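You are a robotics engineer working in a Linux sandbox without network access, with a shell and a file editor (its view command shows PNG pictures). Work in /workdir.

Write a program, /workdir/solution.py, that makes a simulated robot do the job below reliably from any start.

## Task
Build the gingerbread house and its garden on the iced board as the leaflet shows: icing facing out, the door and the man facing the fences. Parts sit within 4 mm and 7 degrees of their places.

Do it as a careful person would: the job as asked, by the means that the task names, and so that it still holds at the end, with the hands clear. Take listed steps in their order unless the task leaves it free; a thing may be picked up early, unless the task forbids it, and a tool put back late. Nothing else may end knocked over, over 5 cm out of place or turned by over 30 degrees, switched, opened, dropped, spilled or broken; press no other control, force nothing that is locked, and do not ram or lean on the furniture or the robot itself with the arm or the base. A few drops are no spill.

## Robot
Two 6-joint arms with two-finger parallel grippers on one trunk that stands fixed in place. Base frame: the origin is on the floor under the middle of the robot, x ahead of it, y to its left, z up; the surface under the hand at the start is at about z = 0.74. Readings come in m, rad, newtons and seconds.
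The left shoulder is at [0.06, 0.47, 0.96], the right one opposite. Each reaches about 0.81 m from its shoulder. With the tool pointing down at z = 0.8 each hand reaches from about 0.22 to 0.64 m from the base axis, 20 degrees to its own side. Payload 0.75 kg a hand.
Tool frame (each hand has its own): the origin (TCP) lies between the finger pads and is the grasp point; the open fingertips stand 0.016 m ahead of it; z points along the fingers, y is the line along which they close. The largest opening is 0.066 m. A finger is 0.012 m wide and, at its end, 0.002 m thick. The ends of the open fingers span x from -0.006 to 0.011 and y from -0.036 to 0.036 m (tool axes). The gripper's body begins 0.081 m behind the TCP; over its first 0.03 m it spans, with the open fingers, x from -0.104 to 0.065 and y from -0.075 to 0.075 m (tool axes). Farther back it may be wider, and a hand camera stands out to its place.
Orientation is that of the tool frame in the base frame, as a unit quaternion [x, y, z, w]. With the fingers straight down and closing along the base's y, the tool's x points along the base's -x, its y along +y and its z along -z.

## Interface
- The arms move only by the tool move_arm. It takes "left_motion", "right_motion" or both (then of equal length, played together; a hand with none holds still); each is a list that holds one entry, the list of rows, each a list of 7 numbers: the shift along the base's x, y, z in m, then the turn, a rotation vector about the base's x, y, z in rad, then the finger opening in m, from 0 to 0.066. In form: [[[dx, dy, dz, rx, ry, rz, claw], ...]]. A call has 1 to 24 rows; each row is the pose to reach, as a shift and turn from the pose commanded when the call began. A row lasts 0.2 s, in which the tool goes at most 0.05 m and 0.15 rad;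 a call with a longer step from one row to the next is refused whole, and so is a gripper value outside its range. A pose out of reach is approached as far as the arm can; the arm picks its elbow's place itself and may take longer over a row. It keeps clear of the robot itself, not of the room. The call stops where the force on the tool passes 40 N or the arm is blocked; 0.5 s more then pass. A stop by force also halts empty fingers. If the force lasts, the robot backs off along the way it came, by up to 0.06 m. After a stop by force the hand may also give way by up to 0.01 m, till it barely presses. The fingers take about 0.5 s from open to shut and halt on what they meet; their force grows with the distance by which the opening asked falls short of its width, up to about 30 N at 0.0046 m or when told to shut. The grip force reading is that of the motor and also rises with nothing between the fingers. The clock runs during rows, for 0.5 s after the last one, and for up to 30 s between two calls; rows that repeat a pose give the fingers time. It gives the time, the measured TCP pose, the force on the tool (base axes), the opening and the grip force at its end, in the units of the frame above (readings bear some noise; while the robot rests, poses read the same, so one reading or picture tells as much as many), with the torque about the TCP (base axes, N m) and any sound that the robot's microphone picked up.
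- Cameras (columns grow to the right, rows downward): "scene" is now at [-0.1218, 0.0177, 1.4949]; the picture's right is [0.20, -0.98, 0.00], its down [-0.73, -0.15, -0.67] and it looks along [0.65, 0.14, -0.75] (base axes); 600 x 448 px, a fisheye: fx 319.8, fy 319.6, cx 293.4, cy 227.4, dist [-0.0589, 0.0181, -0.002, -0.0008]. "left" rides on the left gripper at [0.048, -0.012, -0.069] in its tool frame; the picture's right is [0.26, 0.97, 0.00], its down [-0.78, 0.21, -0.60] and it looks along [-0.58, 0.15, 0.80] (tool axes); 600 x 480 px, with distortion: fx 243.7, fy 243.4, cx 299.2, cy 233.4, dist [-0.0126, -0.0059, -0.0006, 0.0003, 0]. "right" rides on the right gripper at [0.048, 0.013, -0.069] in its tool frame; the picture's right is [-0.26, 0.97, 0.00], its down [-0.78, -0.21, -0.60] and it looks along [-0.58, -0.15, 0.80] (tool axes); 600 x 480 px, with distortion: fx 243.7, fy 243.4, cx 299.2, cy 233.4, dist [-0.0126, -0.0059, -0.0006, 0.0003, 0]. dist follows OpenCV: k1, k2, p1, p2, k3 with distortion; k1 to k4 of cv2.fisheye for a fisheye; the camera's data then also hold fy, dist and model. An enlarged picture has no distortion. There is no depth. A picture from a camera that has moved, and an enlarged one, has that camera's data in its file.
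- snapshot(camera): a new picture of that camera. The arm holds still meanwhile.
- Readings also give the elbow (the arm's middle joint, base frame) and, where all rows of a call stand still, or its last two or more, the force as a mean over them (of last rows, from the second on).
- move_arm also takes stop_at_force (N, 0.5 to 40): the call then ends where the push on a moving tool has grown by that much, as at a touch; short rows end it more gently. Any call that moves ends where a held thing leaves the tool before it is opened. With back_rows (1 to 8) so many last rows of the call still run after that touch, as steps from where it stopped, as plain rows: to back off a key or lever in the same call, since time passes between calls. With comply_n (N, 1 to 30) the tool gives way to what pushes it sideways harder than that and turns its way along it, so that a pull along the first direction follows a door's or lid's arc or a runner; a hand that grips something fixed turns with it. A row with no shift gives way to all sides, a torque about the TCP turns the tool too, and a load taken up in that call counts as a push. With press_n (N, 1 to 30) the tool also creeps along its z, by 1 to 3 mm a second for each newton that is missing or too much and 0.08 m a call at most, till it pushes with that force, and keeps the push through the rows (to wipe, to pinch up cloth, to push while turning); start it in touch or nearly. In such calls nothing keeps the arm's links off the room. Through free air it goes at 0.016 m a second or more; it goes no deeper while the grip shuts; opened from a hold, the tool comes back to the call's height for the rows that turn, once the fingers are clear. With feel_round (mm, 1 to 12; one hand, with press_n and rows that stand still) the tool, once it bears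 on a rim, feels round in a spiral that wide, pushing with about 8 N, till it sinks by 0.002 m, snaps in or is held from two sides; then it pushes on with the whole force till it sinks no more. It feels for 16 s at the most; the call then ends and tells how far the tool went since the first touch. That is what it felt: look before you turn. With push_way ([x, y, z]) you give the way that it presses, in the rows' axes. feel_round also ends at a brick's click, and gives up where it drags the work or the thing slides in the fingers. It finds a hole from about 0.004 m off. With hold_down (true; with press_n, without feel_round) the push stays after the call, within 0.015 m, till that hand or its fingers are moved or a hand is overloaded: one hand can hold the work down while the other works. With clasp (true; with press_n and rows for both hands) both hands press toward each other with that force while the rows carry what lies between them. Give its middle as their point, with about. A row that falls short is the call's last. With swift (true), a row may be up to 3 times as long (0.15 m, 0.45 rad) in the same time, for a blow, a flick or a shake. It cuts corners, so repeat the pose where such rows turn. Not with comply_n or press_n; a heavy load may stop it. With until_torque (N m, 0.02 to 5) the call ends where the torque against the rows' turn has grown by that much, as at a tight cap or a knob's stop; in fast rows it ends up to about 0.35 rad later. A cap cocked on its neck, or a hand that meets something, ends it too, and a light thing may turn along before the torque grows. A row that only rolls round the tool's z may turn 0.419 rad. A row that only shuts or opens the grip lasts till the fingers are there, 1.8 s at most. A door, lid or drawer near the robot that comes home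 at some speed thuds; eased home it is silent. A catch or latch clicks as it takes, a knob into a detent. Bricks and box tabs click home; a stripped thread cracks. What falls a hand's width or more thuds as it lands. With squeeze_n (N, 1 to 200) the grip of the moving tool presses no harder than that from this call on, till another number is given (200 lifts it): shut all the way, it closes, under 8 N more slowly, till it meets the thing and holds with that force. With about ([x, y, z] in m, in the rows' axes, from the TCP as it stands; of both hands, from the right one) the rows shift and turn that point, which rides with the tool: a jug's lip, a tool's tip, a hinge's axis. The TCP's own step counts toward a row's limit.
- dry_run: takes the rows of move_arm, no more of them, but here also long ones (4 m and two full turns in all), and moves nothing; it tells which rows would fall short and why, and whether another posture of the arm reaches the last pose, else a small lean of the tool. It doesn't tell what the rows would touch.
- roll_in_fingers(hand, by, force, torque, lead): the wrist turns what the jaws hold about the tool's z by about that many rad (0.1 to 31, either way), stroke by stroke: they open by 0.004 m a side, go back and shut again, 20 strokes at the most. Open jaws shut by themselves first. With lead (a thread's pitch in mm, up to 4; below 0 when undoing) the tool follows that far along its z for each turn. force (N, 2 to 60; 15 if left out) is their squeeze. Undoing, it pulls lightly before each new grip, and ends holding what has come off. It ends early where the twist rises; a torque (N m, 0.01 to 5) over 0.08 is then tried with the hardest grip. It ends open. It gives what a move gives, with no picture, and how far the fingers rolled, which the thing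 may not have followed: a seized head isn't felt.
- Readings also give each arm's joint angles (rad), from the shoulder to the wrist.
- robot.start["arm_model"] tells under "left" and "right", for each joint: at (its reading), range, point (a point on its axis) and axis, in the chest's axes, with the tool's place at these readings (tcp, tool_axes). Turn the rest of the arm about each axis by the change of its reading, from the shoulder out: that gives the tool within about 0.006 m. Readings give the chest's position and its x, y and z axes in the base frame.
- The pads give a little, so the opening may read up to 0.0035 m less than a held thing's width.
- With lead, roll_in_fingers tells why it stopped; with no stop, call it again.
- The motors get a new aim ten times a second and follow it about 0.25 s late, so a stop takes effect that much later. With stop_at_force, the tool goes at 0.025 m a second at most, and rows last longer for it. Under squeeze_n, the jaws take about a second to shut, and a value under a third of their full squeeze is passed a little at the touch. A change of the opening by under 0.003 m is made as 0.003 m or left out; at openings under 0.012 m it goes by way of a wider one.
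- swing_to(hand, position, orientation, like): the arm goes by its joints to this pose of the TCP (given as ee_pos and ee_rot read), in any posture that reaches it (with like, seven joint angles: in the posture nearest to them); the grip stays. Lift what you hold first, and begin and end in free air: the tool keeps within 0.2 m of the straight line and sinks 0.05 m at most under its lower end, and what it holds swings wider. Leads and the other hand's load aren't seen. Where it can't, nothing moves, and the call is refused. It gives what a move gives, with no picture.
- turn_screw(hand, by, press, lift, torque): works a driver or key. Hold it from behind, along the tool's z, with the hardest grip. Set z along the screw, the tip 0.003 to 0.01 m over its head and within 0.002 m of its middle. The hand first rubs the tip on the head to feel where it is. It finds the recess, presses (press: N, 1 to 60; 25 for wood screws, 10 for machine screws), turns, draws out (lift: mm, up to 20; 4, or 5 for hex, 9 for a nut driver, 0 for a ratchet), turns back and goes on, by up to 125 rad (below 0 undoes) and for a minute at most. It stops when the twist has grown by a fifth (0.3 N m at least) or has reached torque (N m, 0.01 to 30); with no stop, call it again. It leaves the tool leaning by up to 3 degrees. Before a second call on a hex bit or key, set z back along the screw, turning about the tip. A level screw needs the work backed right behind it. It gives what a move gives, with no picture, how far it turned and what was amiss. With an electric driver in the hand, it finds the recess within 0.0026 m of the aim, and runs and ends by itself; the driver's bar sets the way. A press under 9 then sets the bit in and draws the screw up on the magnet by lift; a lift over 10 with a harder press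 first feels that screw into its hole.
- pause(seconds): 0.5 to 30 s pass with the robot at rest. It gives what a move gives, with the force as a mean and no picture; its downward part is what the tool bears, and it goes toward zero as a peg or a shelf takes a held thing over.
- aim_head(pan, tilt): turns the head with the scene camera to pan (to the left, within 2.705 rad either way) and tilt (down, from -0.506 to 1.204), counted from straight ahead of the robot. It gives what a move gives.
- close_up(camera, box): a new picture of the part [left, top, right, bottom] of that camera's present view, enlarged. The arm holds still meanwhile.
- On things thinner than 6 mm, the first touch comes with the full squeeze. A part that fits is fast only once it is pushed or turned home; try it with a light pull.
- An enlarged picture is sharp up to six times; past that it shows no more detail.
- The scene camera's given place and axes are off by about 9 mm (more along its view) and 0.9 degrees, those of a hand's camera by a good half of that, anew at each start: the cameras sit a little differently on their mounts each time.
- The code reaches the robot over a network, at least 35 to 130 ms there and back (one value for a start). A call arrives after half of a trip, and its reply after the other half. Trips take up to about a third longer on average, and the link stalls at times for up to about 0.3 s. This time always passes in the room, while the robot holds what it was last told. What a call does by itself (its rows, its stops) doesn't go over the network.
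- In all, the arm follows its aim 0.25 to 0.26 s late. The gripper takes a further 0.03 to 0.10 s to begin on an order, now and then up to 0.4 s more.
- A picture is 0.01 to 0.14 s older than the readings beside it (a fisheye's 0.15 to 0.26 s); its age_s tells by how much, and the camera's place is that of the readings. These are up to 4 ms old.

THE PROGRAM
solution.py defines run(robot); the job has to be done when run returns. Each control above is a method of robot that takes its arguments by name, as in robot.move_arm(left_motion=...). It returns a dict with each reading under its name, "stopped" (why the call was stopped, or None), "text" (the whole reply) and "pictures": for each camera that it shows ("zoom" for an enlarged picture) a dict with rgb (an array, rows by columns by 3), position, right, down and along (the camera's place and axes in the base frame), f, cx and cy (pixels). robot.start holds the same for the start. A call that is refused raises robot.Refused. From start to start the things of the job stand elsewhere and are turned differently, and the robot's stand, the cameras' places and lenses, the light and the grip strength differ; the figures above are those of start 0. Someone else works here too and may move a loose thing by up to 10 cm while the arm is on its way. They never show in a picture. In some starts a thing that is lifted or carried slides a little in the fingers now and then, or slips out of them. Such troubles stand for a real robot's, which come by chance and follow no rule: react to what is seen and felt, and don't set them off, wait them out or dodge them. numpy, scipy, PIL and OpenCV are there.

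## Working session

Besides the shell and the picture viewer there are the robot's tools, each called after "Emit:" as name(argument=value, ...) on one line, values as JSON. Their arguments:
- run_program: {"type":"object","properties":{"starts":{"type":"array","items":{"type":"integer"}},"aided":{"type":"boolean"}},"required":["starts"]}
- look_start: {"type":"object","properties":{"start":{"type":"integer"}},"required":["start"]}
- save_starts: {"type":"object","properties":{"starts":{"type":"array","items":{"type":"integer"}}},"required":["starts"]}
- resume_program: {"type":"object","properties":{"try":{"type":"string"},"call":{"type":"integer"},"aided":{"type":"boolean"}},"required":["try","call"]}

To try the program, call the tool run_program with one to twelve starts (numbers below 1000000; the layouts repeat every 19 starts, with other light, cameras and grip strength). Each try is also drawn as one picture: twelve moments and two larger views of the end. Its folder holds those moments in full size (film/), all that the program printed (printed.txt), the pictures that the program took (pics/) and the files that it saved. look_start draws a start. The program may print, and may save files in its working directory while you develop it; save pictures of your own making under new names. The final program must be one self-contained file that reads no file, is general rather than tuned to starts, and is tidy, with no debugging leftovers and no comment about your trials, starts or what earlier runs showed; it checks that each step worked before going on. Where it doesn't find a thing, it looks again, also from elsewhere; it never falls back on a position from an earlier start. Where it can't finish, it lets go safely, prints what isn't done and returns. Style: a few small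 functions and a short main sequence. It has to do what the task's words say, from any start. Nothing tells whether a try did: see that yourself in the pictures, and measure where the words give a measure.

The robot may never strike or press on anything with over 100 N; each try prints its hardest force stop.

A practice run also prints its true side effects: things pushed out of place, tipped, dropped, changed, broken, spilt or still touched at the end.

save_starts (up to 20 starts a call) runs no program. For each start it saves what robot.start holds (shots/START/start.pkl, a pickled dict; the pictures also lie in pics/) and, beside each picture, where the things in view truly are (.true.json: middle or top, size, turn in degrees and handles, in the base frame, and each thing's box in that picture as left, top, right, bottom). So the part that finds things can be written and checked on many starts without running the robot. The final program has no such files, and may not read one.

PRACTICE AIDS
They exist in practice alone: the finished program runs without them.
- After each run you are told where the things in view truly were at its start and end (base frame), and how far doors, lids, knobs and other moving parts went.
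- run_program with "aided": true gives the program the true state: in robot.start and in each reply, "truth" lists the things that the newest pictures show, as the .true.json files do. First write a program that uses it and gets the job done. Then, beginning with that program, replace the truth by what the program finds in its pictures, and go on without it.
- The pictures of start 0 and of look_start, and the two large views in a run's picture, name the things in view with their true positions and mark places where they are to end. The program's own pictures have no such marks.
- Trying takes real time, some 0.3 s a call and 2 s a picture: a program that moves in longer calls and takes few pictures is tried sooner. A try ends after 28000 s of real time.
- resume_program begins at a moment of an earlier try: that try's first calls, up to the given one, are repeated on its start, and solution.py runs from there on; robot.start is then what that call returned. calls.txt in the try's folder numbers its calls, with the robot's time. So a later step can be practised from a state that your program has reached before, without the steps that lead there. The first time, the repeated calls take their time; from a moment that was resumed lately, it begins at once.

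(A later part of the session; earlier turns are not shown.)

Emit:
run_program(starts=[231,233,235,228,230,236,237,240,243,241,244,245], aided=true)

```text
start 231: the program ran to its end; ended at 338 s after 124 calls; force stops 0; side effects: none; picture: runs/027_start231/film.png
truly, at the start (base frame, m): iced board middle [0.462, -0.042, 0.756], turned -90.0 degrees; gingerbread door gable middle [0.497, 0.22, 0.812], turned -89.0 degrees; gingerbread window gable middle [0.568, 0.221, 0.812], turned -89.0 degrees; gingerbread side wall middle [0.358, 0.219, 0.783], turned -89.0 degrees; gingerbread side wall middle [0.428, 0.22, 0.783], turned -89.0 degrees; gingerbread roof middle [0.361, 0.459, 0.754], turned 36.0 degrees; gingerbread roof middle [0.642, 0.375, 0.754], turned -133.0 degrees; biscuit tree middle [0.563, -0.292, 0.793], turned -92.0 degrees; biscuit tree middle [0.56, -0.376, 0.793], turned -92.0 degrees; gingerbread man middle [0.476, -0.33, 0.786], turned -92.0 degrees; wafer fence middle [0.393, -0.285, 0.772], turned -92.0 degrees; wafer fence middle [0.39, -0.369, 0.772], turned -92.0 degrees; red lollipop middle [0.701, -0.452, 0.748], turned 15.0 degrees; yellow lollipop middle [0.426, -0.468, 0.772], turned -110.0 degrees; candy stick middle [0.505, -0.493, 0.758], turned -105.0 degrees; trimmings stand middle [0.476, -0.33, 0.754], turned -92.0 degrees
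truly, at the end (base frame, m): iced board middle [0.462, -0.042, 0.756], turned -90.0 degrees; gingerbread door gable middle [0.497, 0.22, 0.812], turned -89.0 degrees; gingerbread window gable middle [0.568, 0.221, 0.812], turned -89.0 degrees; gingerbread side wall middle [0.358, 0.219, 0.783], turned -89.0 degrees; gingerbread side wall middle [0.428, 0.22, 0.783], turned -89.0 degrees; gingerbread roof middle [0.361, 0.459, 0.754], turned 36.0 degrees; gingerbread roof middle [0.642, 0.375, 0.754], turned -133.0 degrees; biscuit tree middle [0.563, -0.292, 0.793], turned -92.0 degrees; biscuit tree middle [0.56, -0.376, 0.793], turned -92.0 degrees; gingerbread man middle [0.476, -0.33, 0.786], turned -92.0 degrees; wafer fence middle [0.393, -0.285, 0.772], turned -92.0 degrees; wafer fence middle [0.39, -0.369, 0.772], turned -92.0 degrees; red lollipop middle [0.701, -0.452, 0.748], turned 15.0 degrees; yellow lollipop middle [0.424, -0.155, 0.791], turned 85.0 degrees; candy stick middle [0.505, -0.493, 0.758], turned -105.0 degrees; trimmings stand middle [0.476, -0.33, 0.754], turned -92.0 degrees
[72] layout 3 unknown []
[72] ASIDE [(array([ 696., -454.,  749.]), True), (array([ 421., -470.,  773.]), True)]
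[124] DONE 10 0.45 t=338
calls 124 sim 338 s real 1089 s cpu 114 s

start 233: the program ran to its end; ended at 367 s after 144 calls; force stops 0; side effects: none; picture: runs/027_start233/film.png
truly, at the start (base frame, m): iced board middle [0.462, 0.028, 0.756], turned -90.0 degrees; gingerbread door gable middle [0.518, 0.263, 0.812], turned -94.0 degrees; gingerbread window gable middle [0.589, 0.258, 0.812], turned -94.0 degrees; gingerbread side wall middle [0.379, 0.273, 0.783], turned -94.0 degrees; gingerbread side wall middle [0.449, 0.268, 0.783], turned -94.0 degrees; gingerbread roof middle [0.369, 0.502, 0.754], turned 1.0 degrees; gingerbread roof middle [0.604, 0.493, 0.754], turned 166.0 degrees; biscuit tree middle [0.577, -0.227, 0.793], turned -93.0 degrees; biscuit tree middle [0.572, -0.311, 0.793], turned -93.0 degrees; gingerbread man middle [0.49, -0.265, 0.786], turned -93.0 degrees; wafer fence middle [0.407, -0.218, 0.772], turned -93.0 degrees; wafer fence middle [0.403, -0.302, 0.772], turned -93.0 degrees; red lollipop middle [0.337, -0.035, 0.748], turned 141.0 degrees; yellow lollipop middle [0.353, -0.364, 0.757], turned 51.0 degrees; candy stick middle [0.348, -0.414, 0.758], turned -59.0 degrees; wall stand middle [0.484, 0.266, 0.751], turned -94.0 degrees
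truly, at the end (base frame, m): iced board middle [0.462, 0.028, 0.756], turned -90.0 degrees; gingerbread door gable middle [0.518, 0.263, 0.812], turned -94.0 degrees; gingerbread window gable middle [0.589, 0.258, 0.812], turned -94.0 degrees; gingerbread side wall middle [0.379, 0.273, 0.783], turned -94.0 degrees; gingerbread side wall middle [0.449, 0.268, 0.783], turned -94.0 degrees; gingerbread roof middle [0.369, 0.502, 0.754], turned 1.0 degrees; gingerbread roof middle [0.604, 0.493, 0.754], turned 166.0 degrees; biscuit tree middle [0.577, -0.227, 0.793], turned -93.0 degrees; biscuit tree middle [0.572, -0.311, 0.793], turned -93.0 degrees; gingerbread man middle [0.49, -0.265, 0.786], turned -93.0 degrees; wafer fence middle [0.407, -0.218, 0.772], turned -93.0 degrees; wafer fence middle [0.403, -0.302, 0.772], turned -93.0 degrees; red lollipop middle [0.337, -0.035, 0.748], turned 141.0 degrees; yellow lollipop middle [0.424, -0.082, 0.791], turned -164.0 degrees; trimmings stand middle [0.49, -0.265, 0.754], turned -93.0 degrees; wall stand middle [0.484, 0.266, 0.751], turned -94.0 degrees
[69] layout 5 unknown []
[111] ASIDE [(array([333., -34., 749.]), True), (array([ 476., -416.,  748.]), True)]
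[144] DONE 10 0.36 t=366
calls 144 sim 366 s real 1135 s cpu 128 s

start 235: the program ran to its end; ended at 328 s after 136 calls; force stops 0; side effects: none; picture: runs/027_start235/film.png
truly, at the start (base frame, m): iced board middle [0.498, -0.007, 0.756], turned -90.0 degrees; gingerbread door gable middle [0.537, 0.243, 0.812], turned -90.0 degrees; gingerbread window gable middle [0.608, 0.243, 0.812], turned -90.0 degrees; gingerbread side wall middle [0.398, 0.243, 0.783], turned -90.0 degrees; gingerbread side wall middle [0.468, 0.243, 0.783], turned -90.0 degrees; gingerbread roof middle [0.426, 0.435, 0.754], turned -95.0 degrees; gingerbread roof middle [0.756, 0.421, 0.754], turned 176.0 degrees; biscuit tree middle [0.637, -0.257, 0.793], turned -88.0 degrees; biscuit tree middle [0.64, -0.341, 0.793], turned -88.0 degrees; gingerbread man middle [0.553, -0.303, 0.786], turned -88.0 degrees; wafer fence middle [0.467, -0.265, 0.772], turned -88.0 degrees; wafer fence middle [0.47, -0.349, 0.772], turned -88.0 degrees; red lollipop middle [0.349, -0.207, 0.748], turned 16.0 degrees; yellow lollipop middle [0.497, -0.449, 0.759], turned 125.0 degrees; candy stick middle [0.564, -0.447, 0.758], turned -103.0 degrees; wall stand middle [0.503, 0.243, 0.751], turned -90.0 degrees
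truly, at the end (base frame, m): iced board middle [0.498, -0.007, 0.756], turned -90.0 degrees; gingerbread door gable middle [0.537, 0.243, 0.812], turned -90.0 degrees; gingerbread window gable middle [0.608, 0.243, 0.812], turned -90.0 degrees; gingerbread side wall middle [0.398, 0.243, 0.783], turned -90.0 degrees; gingerbread side wall middle [0.468, 0.243, 0.783], turned -90.0 degrees; gingerbread roof middle [0.426, 0.435, 0.754], turned -95.0 degrees; gingerbread roof middle [0.756, 0.421, 0.754], turned 176.0 degrees; biscuit tree middle [0.637, -0.257, 0.793], turned -88.0 degrees; biscuit tree middle [0.64, -0.341, 0.793], turned -88.0 degrees; gingerbread man middle [0.553, -0.303, 0.786], turned -88.0 degrees; wafer fence middle [0.467, -0.265, 0.772], turned -88.0 degrees; wafer fence middle [0.47, -0.349, 0.772], turned -88.0 degrees; red lollipop middle [0.349, -0.207, 0.748], turned 16.0 degrees; yellow lollipop middle [0.46, -0.119, 0.791], turned -164.0 degrees; candy stick middle [0.564, -0.447, 0.758], turned -103.0 degrees; trimmings stand middle [0.553, -0.303, 0.754], turned -88.0 degrees
[69] layout 7 unknown []
[101] ASIDE [(array([ 350., -210.,  750.]), True), (array([ 460., -547.,  748.]), True)]
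[136] DONE 10 0.26 t=328
calls 136 sim 328 s real 1099 s cpu 125 s

start 228: the program ran to its end; ended at 554 s after 222 calls; force stops 0; side effects: none; picture: runs/027_start228/film.png
truly, at the start (base frame, m): iced board middle [0.498, -0.078, 0.756], turned -90.0 degrees; gingerbread door gable middle [0.552, 0.199, 0.812], turned -85.0 degrees; gingerbread window gable middle [0.623, 0.206, 0.812], turned -85.0 degrees; gingerbread side wall middle [0.413, 0.187, 0.783], turned -85.0 degrees; gingerbread side wall middle [0.483, 0.193, 0.783], turned -85.0 degrees; gingerbread roof middle [0.405, 0.412, 0.754], turned -114.0 degrees; gingerbread roof middle [0.749, 0.36, 0.754], turned 51.0 degrees; biscuit tree middle [0.625, -0.343, 0.793], turned -98.0 degrees; biscuit tree middle [0.613, -0.426, 0.793], turned -98.0 degrees; gingerbread man middle [0.535, -0.372, 0.786], turned -98.0 degrees; wafer fence middle [0.457, -0.319, 0.772], turned -98.0 degrees; wafer fence middle [0.445, -0.402, 0.772], turned -98.0 degrees; red lollipop middle [0.799, -0.422, 0.748], turned 64.0 degrees; yellow lollipop middle [0.498, -0.486, 0.748], turned 122.0 degrees; candy stick middle [0.57, -0.519, 0.758], turned -94.0 degrees; wall stand middle [0.518, 0.196, 0.751], turned -85.0 degrees
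truly, at the end (base frame, m): iced board middle [0.498, -0.078, 0.756], turned -90.0 degrees; gingerbread door gable middle [0.485, -0.077, 0.814], turned -90.0 degrees; gingerbread window gable middle [0.579, -0.078, 0.814], turned 90.0 degrees; gingerbread side wall middle [0.414, 0.187, 0.783], turned -85.0 degrees; gingerbread side wall middle [0.483, 0.193, 0.783], turned -85.0 degrees; gingerbread roof middle [0.405, 0.412, 0.754], turned -114.0 degrees; gingerbread roof middle [0.749, 0.36, 0.754], turned 51.0 degrees; biscuit tree middle [0.625, -0.343, 0.793], turned -98.0 degrees; biscuit tree middle [0.613, -0.426, 0.793], turned -98.0 degrees; gingerbread man middle [0.535, -0.372, 0.786], turned -98.0 degrees; wafer fence middle [0.457, -0.319, 0.772], turned -98.0 degrees; wafer fence middle [0.445, -0.402, 0.772], turned -98.0 degrees; red lollipop middle [0.799, -0.422, 0.748], turned 64.0 degrees; yellow lollipop middle [0.498, -0.486, 0.748], turned 122.0 degrees; candy stick middle [0.57, -0.519, 0.758], turned -94.0 degrees; wall stand middle [0.518, 0.196, 0.751], turned -85.0 degrees
[68] layout 0 unknown []
[98] DROP window gable [510. -69. 872.]
[100] dropped
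[158] DONE 0 0.10 t=405
[173] DROP door gable [539.  12. 890.]
[175] dropped
[222] DONE 1 0.10 t=554
calls 222 sim 554 s real 1635 s cpu 180 s

start 230: the program ran to its end; ended at 584 s after 226 calls; force stops 0; side effects: none; picture: runs/027_start230/film.png
truly, at the start (base frame, m): iced board middle [0.427, -0.148, 0.756], turned -90.0 degrees; gingerbread door gable middle [0.486, 0.11, 0.812], turned -92.0 degrees; gingerbread window gable middle [0.557, 0.108, 0.812], turned -92.0 degrees; gingerbread side wall middle [0.347, 0.114, 0.783], turned -92.0 degrees; gingerbread side wall middle [0.417, 0.112, 0.783], turned -92.0 degrees; gingerbread roof middle [0.352, 0.342, 0.754], turned -90.0 degrees; gingerbread roof middle [0.715, 0.247, 0.754], turned 126.0 degrees; biscuit tree middle [0.517, -0.378, 0.793], turned -90.0 degrees; biscuit tree middle [0.517, -0.462, 0.793], turned -90.0 degrees; gingerbread man middle [0.432, -0.42, 0.786], turned -90.0 degrees; wafer fence middle [0.347, -0.378, 0.772], turned -90.0 degrees; wafer fence middle [0.347, -0.462, 0.772], turned -90.0 degrees; red lollipop middle [0.313, -0.67, 0.748], turned 20.0 degrees; yellow lollipop middle [0.575, -0.637, 0.748], turned -22.0 degrees; candy stick middle [0.366, -0.591, 0.758], turned -91.0 degrees; wall stand middle [0.452, 0.111, 0.751], turned -92.0 degrees
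truly, at the end (base frame, m): iced board middle [0.427, -0.148, 0.756], turned -90.0 degrees; gingerbread door gable middle [0.415, -0.148, 0.814], turned -90.0 degrees; gingerbread window gable middle [0.508, -0.149, 0.814], turned 90.0 degrees; gingerbread side wall middle [0.347, 0.114, 0.783], turned -92.0 degrees; gingerbread side wall middle [0.414, 0.112, 0.783], turned -91.0 degrees; gingerbread roof middle [0.352, 0.342, 0.754], turned -90.0 degrees; gingerbread roof middle [0.715, 0.247, 0.754], turned 126.0 degrees; biscuit tree middle [0.517, -0.378, 0.793], turned -90.0 degrees; biscuit tree middle [0.517, -0.462, 0.793], turned -90.0 degrees; gingerbread man middle [0.432, -0.42, 0.786], turned -90.0 degrees; wafer fence middle [0.347, -0.378, 0.772], turned -90.0 degrees; wafer fence middle [0.347, -0.462, 0.772], turned -90.0 degrees; red lollipop middle [0.313, -0.67, 0.748], turned 20.0 degrees; yellow lollipop middle [0.575, -0.637, 0.748], turned -22.0 degrees; candy stick middle [0.366, -0.591, 0.758], turned -91.0 degrees; trimmings stand middle [0.432, -0.42, 0.754], turned -90.0 degrees
[73] layout 2 unknown []
[86] DROP window gable [453.  36. 948.]
[88] dropped
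[150] DONE 0 0.09 t=414
[164] DROP door gable [ 427. -133.  913.]
[166] dropped
[226] DONE 1 0.12 t=584
calls 226 sim 584 s real 1696 s cpu 207 s

start 236: the program ran to its end; ended at 517 s after 202 calls; force stops 0; side effects: none; picture: runs/027_start236/film.png
truly, at the start (base frame, m): iced board middle [0.392, 0.028, 0.756], turned -90.0 degrees; gingerbread door gable middle [0.453, 0.266, 0.812], turned -95.0 degrees; gingerbread window gable middle [0.524, 0.26, 0.812], turned -95.0 degrees; gingerbread side wall middle [0.315, 0.279, 0.783], turned -95.0 degrees; gingerbread side wall middle [0.384, 0.272, 0.783], turned -95.0 degrees; gingerbread roof middle [0.338, 0.444, 0.754], turned -121.0 degrees; gingerbread roof middle [0.5, 0.518, 0.754], turned 13.0 degrees; biscuit tree middle [0.485, -0.212, 0.793], turned -84.0 degrees; biscuit tree middle [0.493, -0.296, 0.793], turned -84.0 degrees; gingerbread man middle [0.404, -0.262, 0.786], turned -84.0 degrees; wafer fence middle [0.315, -0.229, 0.772], turned -84.0 degrees; wafer fence middle [0.324, -0.312, 0.772], turned -84.0 degrees; red lollipop middle [0.525, -0.063, 0.752], turned 28.0 degrees; yellow lollipop middle [0.211, -0.173, 0.748], turned -180.0 degrees; candy stick middle [0.43, -0.418, 0.758], turned -128.0 degrees; wall stand middle [0.419, 0.269, 0.751], turned -95.0 degrees
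truly, at the end (base frame, m): iced board middle [0.392, 0.028, 0.756], turned -90.0 degrees; gingerbread door gable middle [0.38, 0.028, 0.814], turned -90.0 degrees; gingerbread window gable middle [0.472, 0.028, 0.814], turned 90.0 degrees; gingerbread side wall middle [0.315, 0.279, 0.783], turned -95.0 degrees; gingerbread side wall middle [0.384, 0.272, 0.783], turned -95.0 degrees; gingerbread roof middle [0.338, 0.444, 0.754], turned -121.0 degrees; gingerbread roof middle [0.5, 0.518, 0.754], turned 13.0 degrees; biscuit tree middle [0.485, -0.212, 0.793], turned -84.0 degrees; biscuit tree middle [0.493, -0.296, 0.793], turned -84.0 degrees; gingerbread man middle [0.404, -0.262, 0.786], turned -84.0 degrees; wafer fence middle [0.315, -0.229, 0.772], turned -84.0 degrees; wafer fence middle [0.324, -0.312, 0.772], turned -84.0 degrees; red lollipop middle [0.525, -0.063, 0.752], turned 28.0 degrees; yellow lollipop middle [0.211, -0.173, 0.748], turned -180.0 degrees; candy stick middle [0.43, -0.418, 0.758], turned -128.0 degrees; wall stand middle [0.419, 0.269, 0.751], turned -95.0 degrees
[65] layout 8 unknown ['red lollipop']
[77] DROP window gable [514. 118. 880.]
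[79] dropped
[150] DONE 0 0.11 t=401
[164] DROP door gable [439. 160. 852.]
[166] dropped
[202] DONE 1 0.26 t=517
calls 202 sim 517 s real 1592 s cpu 194 s

start 237: the program ran to its end; ended at 629 s after 261 calls; force stops 0; side effects: none; picture: runs/027_start237/film.png
truly, at the start (base frame, m): iced board middle [0.533, -0.042, 0.756], turned -90.0 degrees; gingerbread door gable middle [0.579, 0.215, 0.812], turned -100.0 degrees; gingerbread window gable middle [0.649, 0.203, 0.812], turned -100.0 degrees; gingerbread side wall middle [0.442, 0.238, 0.783], turned -100.0 degrees; gingerbread side wall middle [0.511, 0.226, 0.783], turned -100.0 degrees; gingerbread roof middle [0.418, 0.406, 0.754], turned -31.0 degrees; gingerbread roof middle [0.771, 0.365, 0.754], turned -11.0 degrees; biscuit tree middle [0.651, -0.302, 0.793], turned -101.0 degrees; biscuit tree middle [0.635, -0.385, 0.793], turned -101.0 degrees; gingerbread man middle [0.56, -0.327, 0.786], turned -101.0 degrees; wafer fence middle [0.484, -0.27, 0.772], turned -101.0 degrees; wafer fence middle [0.468, -0.353, 0.772], turned -101.0 degrees; red lollipop middle [0.436, -0.395, 0.754], turned 41.0 degrees; yellow lollipop middle [0.483, -0.219, 0.748], turned -86.0 degrees; candy stick middle [0.42, -0.474, 0.758], turned -56.0 degrees; trimmings stand middle [0.56, -0.327, 0.754], turned -101.0 degrees
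truly, at the end (base frame, m): iced board middle [0.533, -0.042, 0.756], turned -90.0 degrees; gingerbread door gable middle [0.522, -0.043, 0.814], turned -90.0 degrees; gingerbread window gable middle [0.614, -0.043, 0.814], turned 90.0 degrees; gingerbread side wall middle [0.442, 0.238, 0.783], turned -100.0 degrees; gingerbread side wall middle [0.511, 0.226, 0.783], turned -100.0 degrees; gingerbread roof middle [0.418, 0.406, 0.754], turned -31.0 degrees; gingerbread roof middle [0.771, 0.365, 0.754], turned -11.0 degrees; biscuit tree middle [0.651, -0.302, 0.793], turned -101.0 degrees; biscuit tree middle [0.635, -0.385, 0.793], turned -101.0 degrees; gingerbread man middle [0.56, -0.327, 0.786], turned -101.0 degrees; wafer fence middle [0.484, -0.27, 0.772], turned -101.0 degrees; wafer fence middle [0.468, -0.353, 0.772], turned -101.0 degrees; red lollipop middle [0.436, -0.395, 0.754], turned 41.0 degrees; yellow lollipop middle [0.483, -0.219, 0.748], turned -86.0 degrees; candy stick middle [0.42, -0.474, 0.758], turned -56.0 degrees; trimmings stand middle [0.56, -0.327, 0.754], turned -101.0 degrees
[67] layout 9 unknown []
[100] DROP window gable [522. -31. 865.]
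[102] dropped
[161] DONE 0 0.04 t=422
[176] DROP door gable [567.  78. 878.]
[178] dropped
[236] the door gable doesn't go in
[261] DONE 1 0.11 t=629
calls 261 sim 629 s real 1809 s cpu 210 s

start 240: the program ran to its end; ended at 500 s after 189 calls; force stops 0; side effects: none; picture: runs/027_start240/film.png
truly, at the start (base frame, m): iced board middle [0.392, -0.113, 0.756], turned -90.0 degrees; gingerbread door gable middle [0.448, 0.139, 0.812], turned -88.0 degrees; gingerbread window gable middle [0.519, 0.142, 0.812], turned -88.0 degrees; gingerbread side wall middle [0.309, 0.133, 0.783], turned -88.0 degrees; gingerbread side wall middle [0.379, 0.136, 0.783], turned -88.0 degrees; gingerbread roof middle [0.353, 0.386, 0.754], turned -47.0 degrees; gingerbread roof middle [0.599, 0.341, 0.754], turned -126.0 degrees; biscuit tree middle [0.482, -0.343, 0.793], turned -90.0 degrees; biscuit tree middle [0.482, -0.427, 0.793], turned -90.0 degrees; gingerbread man middle [0.397, -0.385, 0.786], turned -90.0 degrees; wafer fence middle [0.312, -0.343, 0.772], turned -90.0 degrees; wafer fence middle [0.312, -0.427, 0.772], turned -90.0 degrees; red lollipop middle [0.518, -0.167, 0.748], turned -175.0 degrees; yellow lollipop middle [0.519, -0.367, 0.753], turned -137.0 degrees; candy stick middle [0.426, -0.572, 0.758], turned -116.0 degrees; trimmings stand middle [0.397, -0.385, 0.754], turned -90.0 degrees
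truly, at the end (base frame, m): iced board middle [0.392, -0.113, 0.756], turned -90.0 degrees; gingerbread door gable middle [0.38, -0.113, 0.814], turned -90.0 degrees; gingerbread window gable middle [0.473, -0.113, 0.814], turned 89.0 degrees; gingerbread side wall middle [0.303, 0.133, 0.783], turned -88.0 degrees; gingerbread side wall middle [0.373, 0.136, 0.783], turned -88.0 degrees; gingerbread roof middle [0.353, 0.386, 0.754], turned -47.0 degrees; gingerbread roof middle [0.599, 0.341, 0.754], turned -126.0 degrees; biscuit tree middle [0.482, -0.343, 0.793], turned -90.0 degrees; biscuit tree middle [0.482, -0.427, 0.793], turned -90.0 degrees; gingerbread man middle [0.397, -0.385, 0.786], turned -90.0 degrees; wafer fence middle [0.312, -0.343, 0.772], turned -90.0 degrees; wafer fence middle [0.312, -0.427, 0.772], turned -90.0 degrees; red lollipop middle [0.518, -0.167, 0.748], turned -175.0 degrees; yellow lollipop middle [0.519, -0.367, 0.753], turned -137.0 degrees; candy stick middle [0.426, -0.572, 0.758], turned -116.0 degrees; trimmings stand middle [0.397, -0.385, 0.754], turned -90.0 degrees
[56] layout 12 unknown ['red lollipop', 'yellow lollipop']
[68] DROP window gable [356.  63. 945.]
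[70] dropped
[115] DONE 0 0.05 t=304
[130] DROP door gable [415. -28. 872.]
[132] dropped
[189] DONE 1 0.09 t=500
calls 189 sim 500 s real 1516 s cpu 196 s

start 243: the program ran to its end; ended at 607 s after 227 calls; force stops 0; side effects: none; picture: runs/027_start243/film.png
truly, at the start (base frame, m): iced board middle [0.427, -0.078, 0.756], turned -90.0 degrees; gingerbread door gable middle [0.466, 0.172, 0.812], turned -90.0 degrees; gingerbread window gable middle [0.537, 0.172, 0.812], turned -90.0 degrees; gingerbread side wall middle [0.327, 0.172, 0.783], turned -90.0 degrees; gingerbread side wall middle [0.397, 0.172, 0.783], turned -90.0 degrees; gingerbread roof middle [0.347, 0.32, 0.754], turned -90.0 degrees; gingerbread roof middle [0.681, 0.361, 0.754], turned 69.0 degrees; biscuit tree middle [0.59, -0.367, 0.793], turned -105.0 degrees; biscuit tree middle [0.568, -0.448, 0.793], turned -105.0 degrees; gingerbread man middle [0.497, -0.386, 0.786], turned -105.0 degrees; wafer fence middle [0.426, -0.323, 0.772], turned -105.0 degrees; wafer fence middle [0.404, -0.404, 0.772], turned -105.0 degrees; red lollipop middle [0.731, -0.502, 0.748], turned 22.0 degrees; yellow lollipop middle [0.38, -0.685, 0.752], turned 27.0 degrees; candy stick middle [0.433, -0.516, 0.758], turned -100.0 degrees; trimmings stand middle [0.497, -0.386, 0.754], turned -105.0 degrees
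truly, at the end (base frame, m): iced board middle [0.427, -0.078, 0.756], turned -90.0 degrees; gingerbread door gable middle [0.416, -0.077, 0.814], turned -90.0 degrees; gingerbread window gable middle [0.514, -0.078, 0.814], turned 90.0 degrees; gingerbread side wall middle [0.327, 0.172, 0.783], turned -90.0 degrees; gingerbread side wall middle [0.397, 0.172, 0.783], turned -90.0 degrees; gingerbread roof middle [0.347, 0.32, 0.754], turned -90.0 degrees; gingerbread roof middle [0.681, 0.361, 0.754], turned 69.0 degrees; biscuit tree middle [0.59, -0.367, 0.793], turned -105.0 degrees; biscuit tree middle [0.568, -0.448, 0.793], turned -105.0 degrees; gingerbread man middle [0.497, -0.386, 0.786], turned -105.0 degrees; wafer fence middle [0.426, -0.323, 0.772], turned -105.0 degrees; wafer fence middle [0.404, -0.404, 0.772], turned -105.0 degrees; red lollipop middle [0.731, -0.502, 0.748], turned 22.0 degrees; yellow lollipop middle [0.38, -0.685, 0.752], turned 27.0 degrees; candy stick middle [0.433, -0.516, 0.758], turned -100.0 degrees; wall stand middle [0.432, 0.172, 0.751], turned -90.0 degrees
[65] layout 15 unknown ['red lollipop']
[118] DONE 0 0.09 t=308
[132] DROP door gable [471. 123. 859.]
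[134] dropped
[150] the left arm stopped: stopped in row 10 (left hand): the held thing left the tool; the commanded pose is now the measured one
[168] the fingers missed the door gable
[227] DONE 1 0.13 t=607
calls 227 sim 607 s real 1822 s cpu 243 s

start 241: the program ran to its end; ended at 1260 s after 411 calls; force stops 0; side effects: none; picture: runs/027_start241/film.png
truly, at the start (base frame, m): iced board middle [0.427, -0.007, 0.756], turned -90.0 degrees; gingerbread door gable middle [0.47, 0.229, 0.812], turned -91.0 degrees; gingerbread window gable middle [0.541, 0.228, 0.812], turned -91.0 degrees; gingerbread side wall middle [0.331, 0.232, 0.783], turned -91.0 degrees; gingerbread side wall middle [0.401, 0.23, 0.783], turned -91.0 degrees; gingerbread roof middle [0.347, 0.391, 0.754], turned -90.0 degrees; gingerbread roof middle [0.565, 0.474, 0.754], turned 73.0 degrees; biscuit tree middle [0.556, -0.258, 0.793], turned -98.0 degrees; biscuit tree middle [0.545, -0.342, 0.793], turned -98.0 degrees; gingerbread man middle [0.466, -0.289, 0.786], turned -98.0 degrees; wafer fence middle [0.387, -0.236, 0.772], turned -98.0 degrees; wafer fence middle [0.376, -0.319, 0.772], turned -98.0 degrees; red lollipop middle [0.592, -0.409, 0.748], turned 136.0 degrees; yellow lollipop middle [0.595, -0.19, 0.753], turned 145.0 degrees; candy stick middle [0.34, -0.431, 0.758], turned -115.0 degrees; wall stand middle [0.436, 0.23, 0.751], turned -91.0 degrees
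truly, at the end (base frame, m): iced board middle [0.427, -0.007, 0.756], turned -90.0 degrees; gingerbread door gable middle [0.47, 0.229, 0.812], turned -91.0 degrees; gingerbread window gable middle [0.541, 0.228, 0.812], turned -91.0 degrees; gingerbread side wall middle [0.331, 0.232, 0.783], turned -91.0 degrees; gingerbread side wall middle [0.401, 0.23, 0.783], turned -91.0 degrees; gingerbread roof middle [0.347, 0.391, 0.754], turned -90.0 degrees; gingerbread roof middle [0.565, 0.474, 0.754], turned 73.0 degrees; biscuit tree middle [0.488, 0.108, 0.796], turned -92.0 degrees; biscuit tree middle [0.545, -0.342, 0.793], turned -98.0 degrees; gingerbread man middle [0.466, -0.289, 0.786], turned -98.0 degrees; red lollipop middle [0.592, -0.409, 0.748], turned 136.0 degrees; yellow lollipop middle [0.595, -0.19, 0.753], turned 145.0 degrees; candy stick middle [0.34, -0.431, 0.758], turned -115.0 degrees; wall stand middle [0.436, 0.23, 0.751], turned -91.0 degrees; leaflet middle [0.746, -0.007, 0.873], turned -90.0 degrees; trimmings stand middle [0.466, -0.289, 0.754], turned -98.0 degrees
[71] layout 13 unknown []
[118] DROP tree [392.  66. 871.]
[120] dropped
[348] can't find the tree
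[411] DONE 7 0.26 t=1260
calls 411 sim 1260 s real 3034 s cpu 399 s

start 244: the program ran to its end; ended at 701 s after 252 calls; force stops 0; side effects: none; picture: runs/027_start244/film.png
truly, at the start (base frame, m): iced board middle [0.392, 0.028, 0.756], turned -90.0 degrees; gingerbread door gable middle [0.444, 0.283, 0.812], turned -96.0 degrees; gingerbread window gable middle [0.515, 0.276, 0.812], turned -96.0 degrees; gingerbread side wall middle [0.306, 0.297, 0.783], turned -96.0 degrees; gingerbread side wall middle [0.376, 0.29, 0.783], turned -96.0 degrees; gingerbread roof middle [0.32, 0.533, 0.754], turned -97.0 degrees; gingerbread roof middle [0.595, 0.447, 0.754], turned 119.0 degrees; biscuit tree middle [0.473, -0.227, 0.793], turned -92.0 degrees; biscuit tree middle [0.471, -0.311, 0.793], turned -92.0 degrees; gingerbread man middle [0.387, -0.266, 0.786], turned -92.0 degrees; wafer fence middle [0.303, -0.222, 0.772], turned -92.0 degrees; wafer fence middle [0.301, -0.306, 0.772], turned -92.0 degrees; red lollipop middle [0.588, -0.157, 0.748], turned 156.0 degrees; yellow lollipop middle [0.704, -0.34, 0.748], turned 65.0 degrees; candy stick middle [0.386, -0.415, 0.758], turned -103.0 degrees; wall stand middle [0.41, 0.286, 0.751], turned -96.0 degrees
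truly, at the end (base frame, m): iced board middle [0.392, 0.028, 0.756], turned -90.0 degrees; gingerbread door gable middle [0.38, 0.028, 0.814], turned -90.0 degrees; gingerbread window gable middle [0.478, 0.028, 0.814], turned 90.0 degrees; gingerbread side wall middle [0.376, 0.29, 0.783], turned -96.0 degrees; gingerbread roof middle [0.32, 0.533, 0.754], turned -97.0 degrees; gingerbread roof middle [0.595, 0.447, 0.754], turned 119.0 degrees; biscuit tree middle [0.473, -0.227, 0.793], turned -92.0 degrees; biscuit tree middle [0.471, -0.311, 0.793], turned -92.0 degrees; gingerbread man middle [0.387, -0.266, 0.786], turned -92.0 degrees; wafer fence middle [0.303, -0.222, 0.772], turned -92.0 degrees; wafer fence middle [0.301, -0.306, 0.772], turned -92.0 degrees; red lollipop middle [0.588, -0.157, 0.748], turned 156.0 degrees; candy stick middle [0.386, -0.415, 0.758], turned -103.0 degrees; wall stand middle [0.41, 0.286, 0.751], turned -96.0 degrees; trimmings stand middle [0.387, -0.266, 0.754], turned -92.0 degrees; leaflet middle [0.714, 0.068, 0.873], turned -91.0 degrees
[69] layout 16 unknown []
[84] DROP window gable [478.  38. 907.]
[86] dropped
[160] DONE 0 0.08 t=487
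[174] DROP door gable [412.  89. 855.]
[176] dropped
[193] the left arm stopped: stopped in row 6 (left hand): the held thing left the tool; the commanded pose is now the measured one
[252] DONE 1 0.10 t=700
calls 252 sim 700 s real 1963 s cpu 292 s

start 245: the program ran to its end; ended at 688 s after 243 calls; force stops 0; side effects: none; picture: runs/027_start245/film.png
truly, at the start (base frame, m): iced board middle [0.462, 0.028, 0.756], turned -90.0 degrees; gingerbread door gable middle [0.515, 0.281, 0.812], turned -87.0 degrees; gingerbread window gable middle [0.586, 0.285, 0.812], turned -87.0 degrees; gingerbread side wall middle [0.376, 0.273, 0.783], turned -87.0 degrees; gingerbread side wall middle [0.446, 0.277, 0.783], turned -87.0 degrees; gingerbread roof middle [0.361, 0.487, 0.754], turned 54.0 degrees; gingerbread roof middle [0.542, 0.546, 0.754], turned -173.0 degrees; biscuit tree middle [0.547, -0.255, 0.793], turned -109.0 degrees; biscuit tree middle [0.52, -0.334, 0.793], turned -109.0 degrees; gingerbread man middle [0.453, -0.267, 0.786], turned -109.0 degrees; wafer fence middle [0.387, -0.199, 0.772], turned -109.0 degrees; wafer fence middle [0.359, -0.278, 0.772], turned -109.0 degrees; red lollipop middle [0.329, -0.32, 0.755], turned 49.0 degrees; yellow lollipop middle [0.466, -0.35, 0.756], turned 2.0 degrees; candy stick middle [0.402, -0.397, 0.758], turned -109.0 degrees; wall stand middle [0.481, 0.279, 0.751], turned -87.0 degrees
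truly, at the end (base frame, m): iced board middle [0.462, 0.028, 0.756], turned -90.0 degrees; gingerbread door gable middle [0.451, 0.028, 0.814], turned -90.0 degrees; gingerbread window gable middle [0.545, 0.029, 0.814], turned 90.0 degrees; gingerbread side wall middle [0.376, 0.273, 0.783], turned -87.0 degrees; gingerbread side wall middle [0.499, 0.079, 0.785], turned -180.0 degrees; gingerbread roof middle [0.361, 0.487, 0.754], turned 54.0 degrees; gingerbread roof middle [0.542, 0.546, 0.754], turned -173.0 degrees; biscuit tree middle [0.547, -0.255, 0.793], turned -109.0 degrees; biscuit tree middle [0.52, -0.334, 0.793], turned -109.0 degrees; gingerbread man middle [0.453, -0.267, 0.786], turned -109.0 degrees; wafer fence middle [0.387, -0.199, 0.772], turned -109.0 degrees; wafer fence middle [0.359, -0.278, 0.772], turned -109.0 degrees; red lollipop middle [0.329, -0.32, 0.755], turned 49.0 degrees; yellow lollipop middle [0.466, -0.35, 0.756], turned 2.0 degrees; candy stick middle [0.402, -0.397, 0.758], turned -109.0 degrees; trimmings stand middle [0.453, -0.267, 0.754], turned -109.0 degrees
[69] layout 17 unknown []
[122] DONE 0 0.20 t=330
[161] DONE 1 0.11 t=407
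[175] DROP side wall [500. 115. 827.]
[177] dropped
[243] DONE 2 0.22 t=688
calls 243 sim 688 s real 1980 s cpu 295 s
```

```bash
cd /workdir; ls; ls old; wc -l src/*.py; ls tries 2>/dev/null | tail -5
```

```text
dev
lay.py
lay.txt
mont.py
old
pics
runs
shots
solution.py
src
start0
ba2.pkl
ba4.pkl
ba5.pkl
explore_solution.py
o1.txt
o2.txt
src_0
src_1
src_10
src_2
src_3
src_4
src_5
src_6
src_7
src_8
src_9
t1.py
t10.py
t11.py
t12.py
t13.py
t14.py
t15.py
t16.py
t17.py
t2.py
t3.py
t4.py
t5.py
t6.py
t7.py
t8.py
t9.py
   242 src/a_geo.py
   281 src/b_shapes.py
   357 src/c_eye.py
   232 src/d_arm.py
   209 src/e_world.py
   231 src/f_plan.py
   607 src/g_skills.py
  2159 total
```

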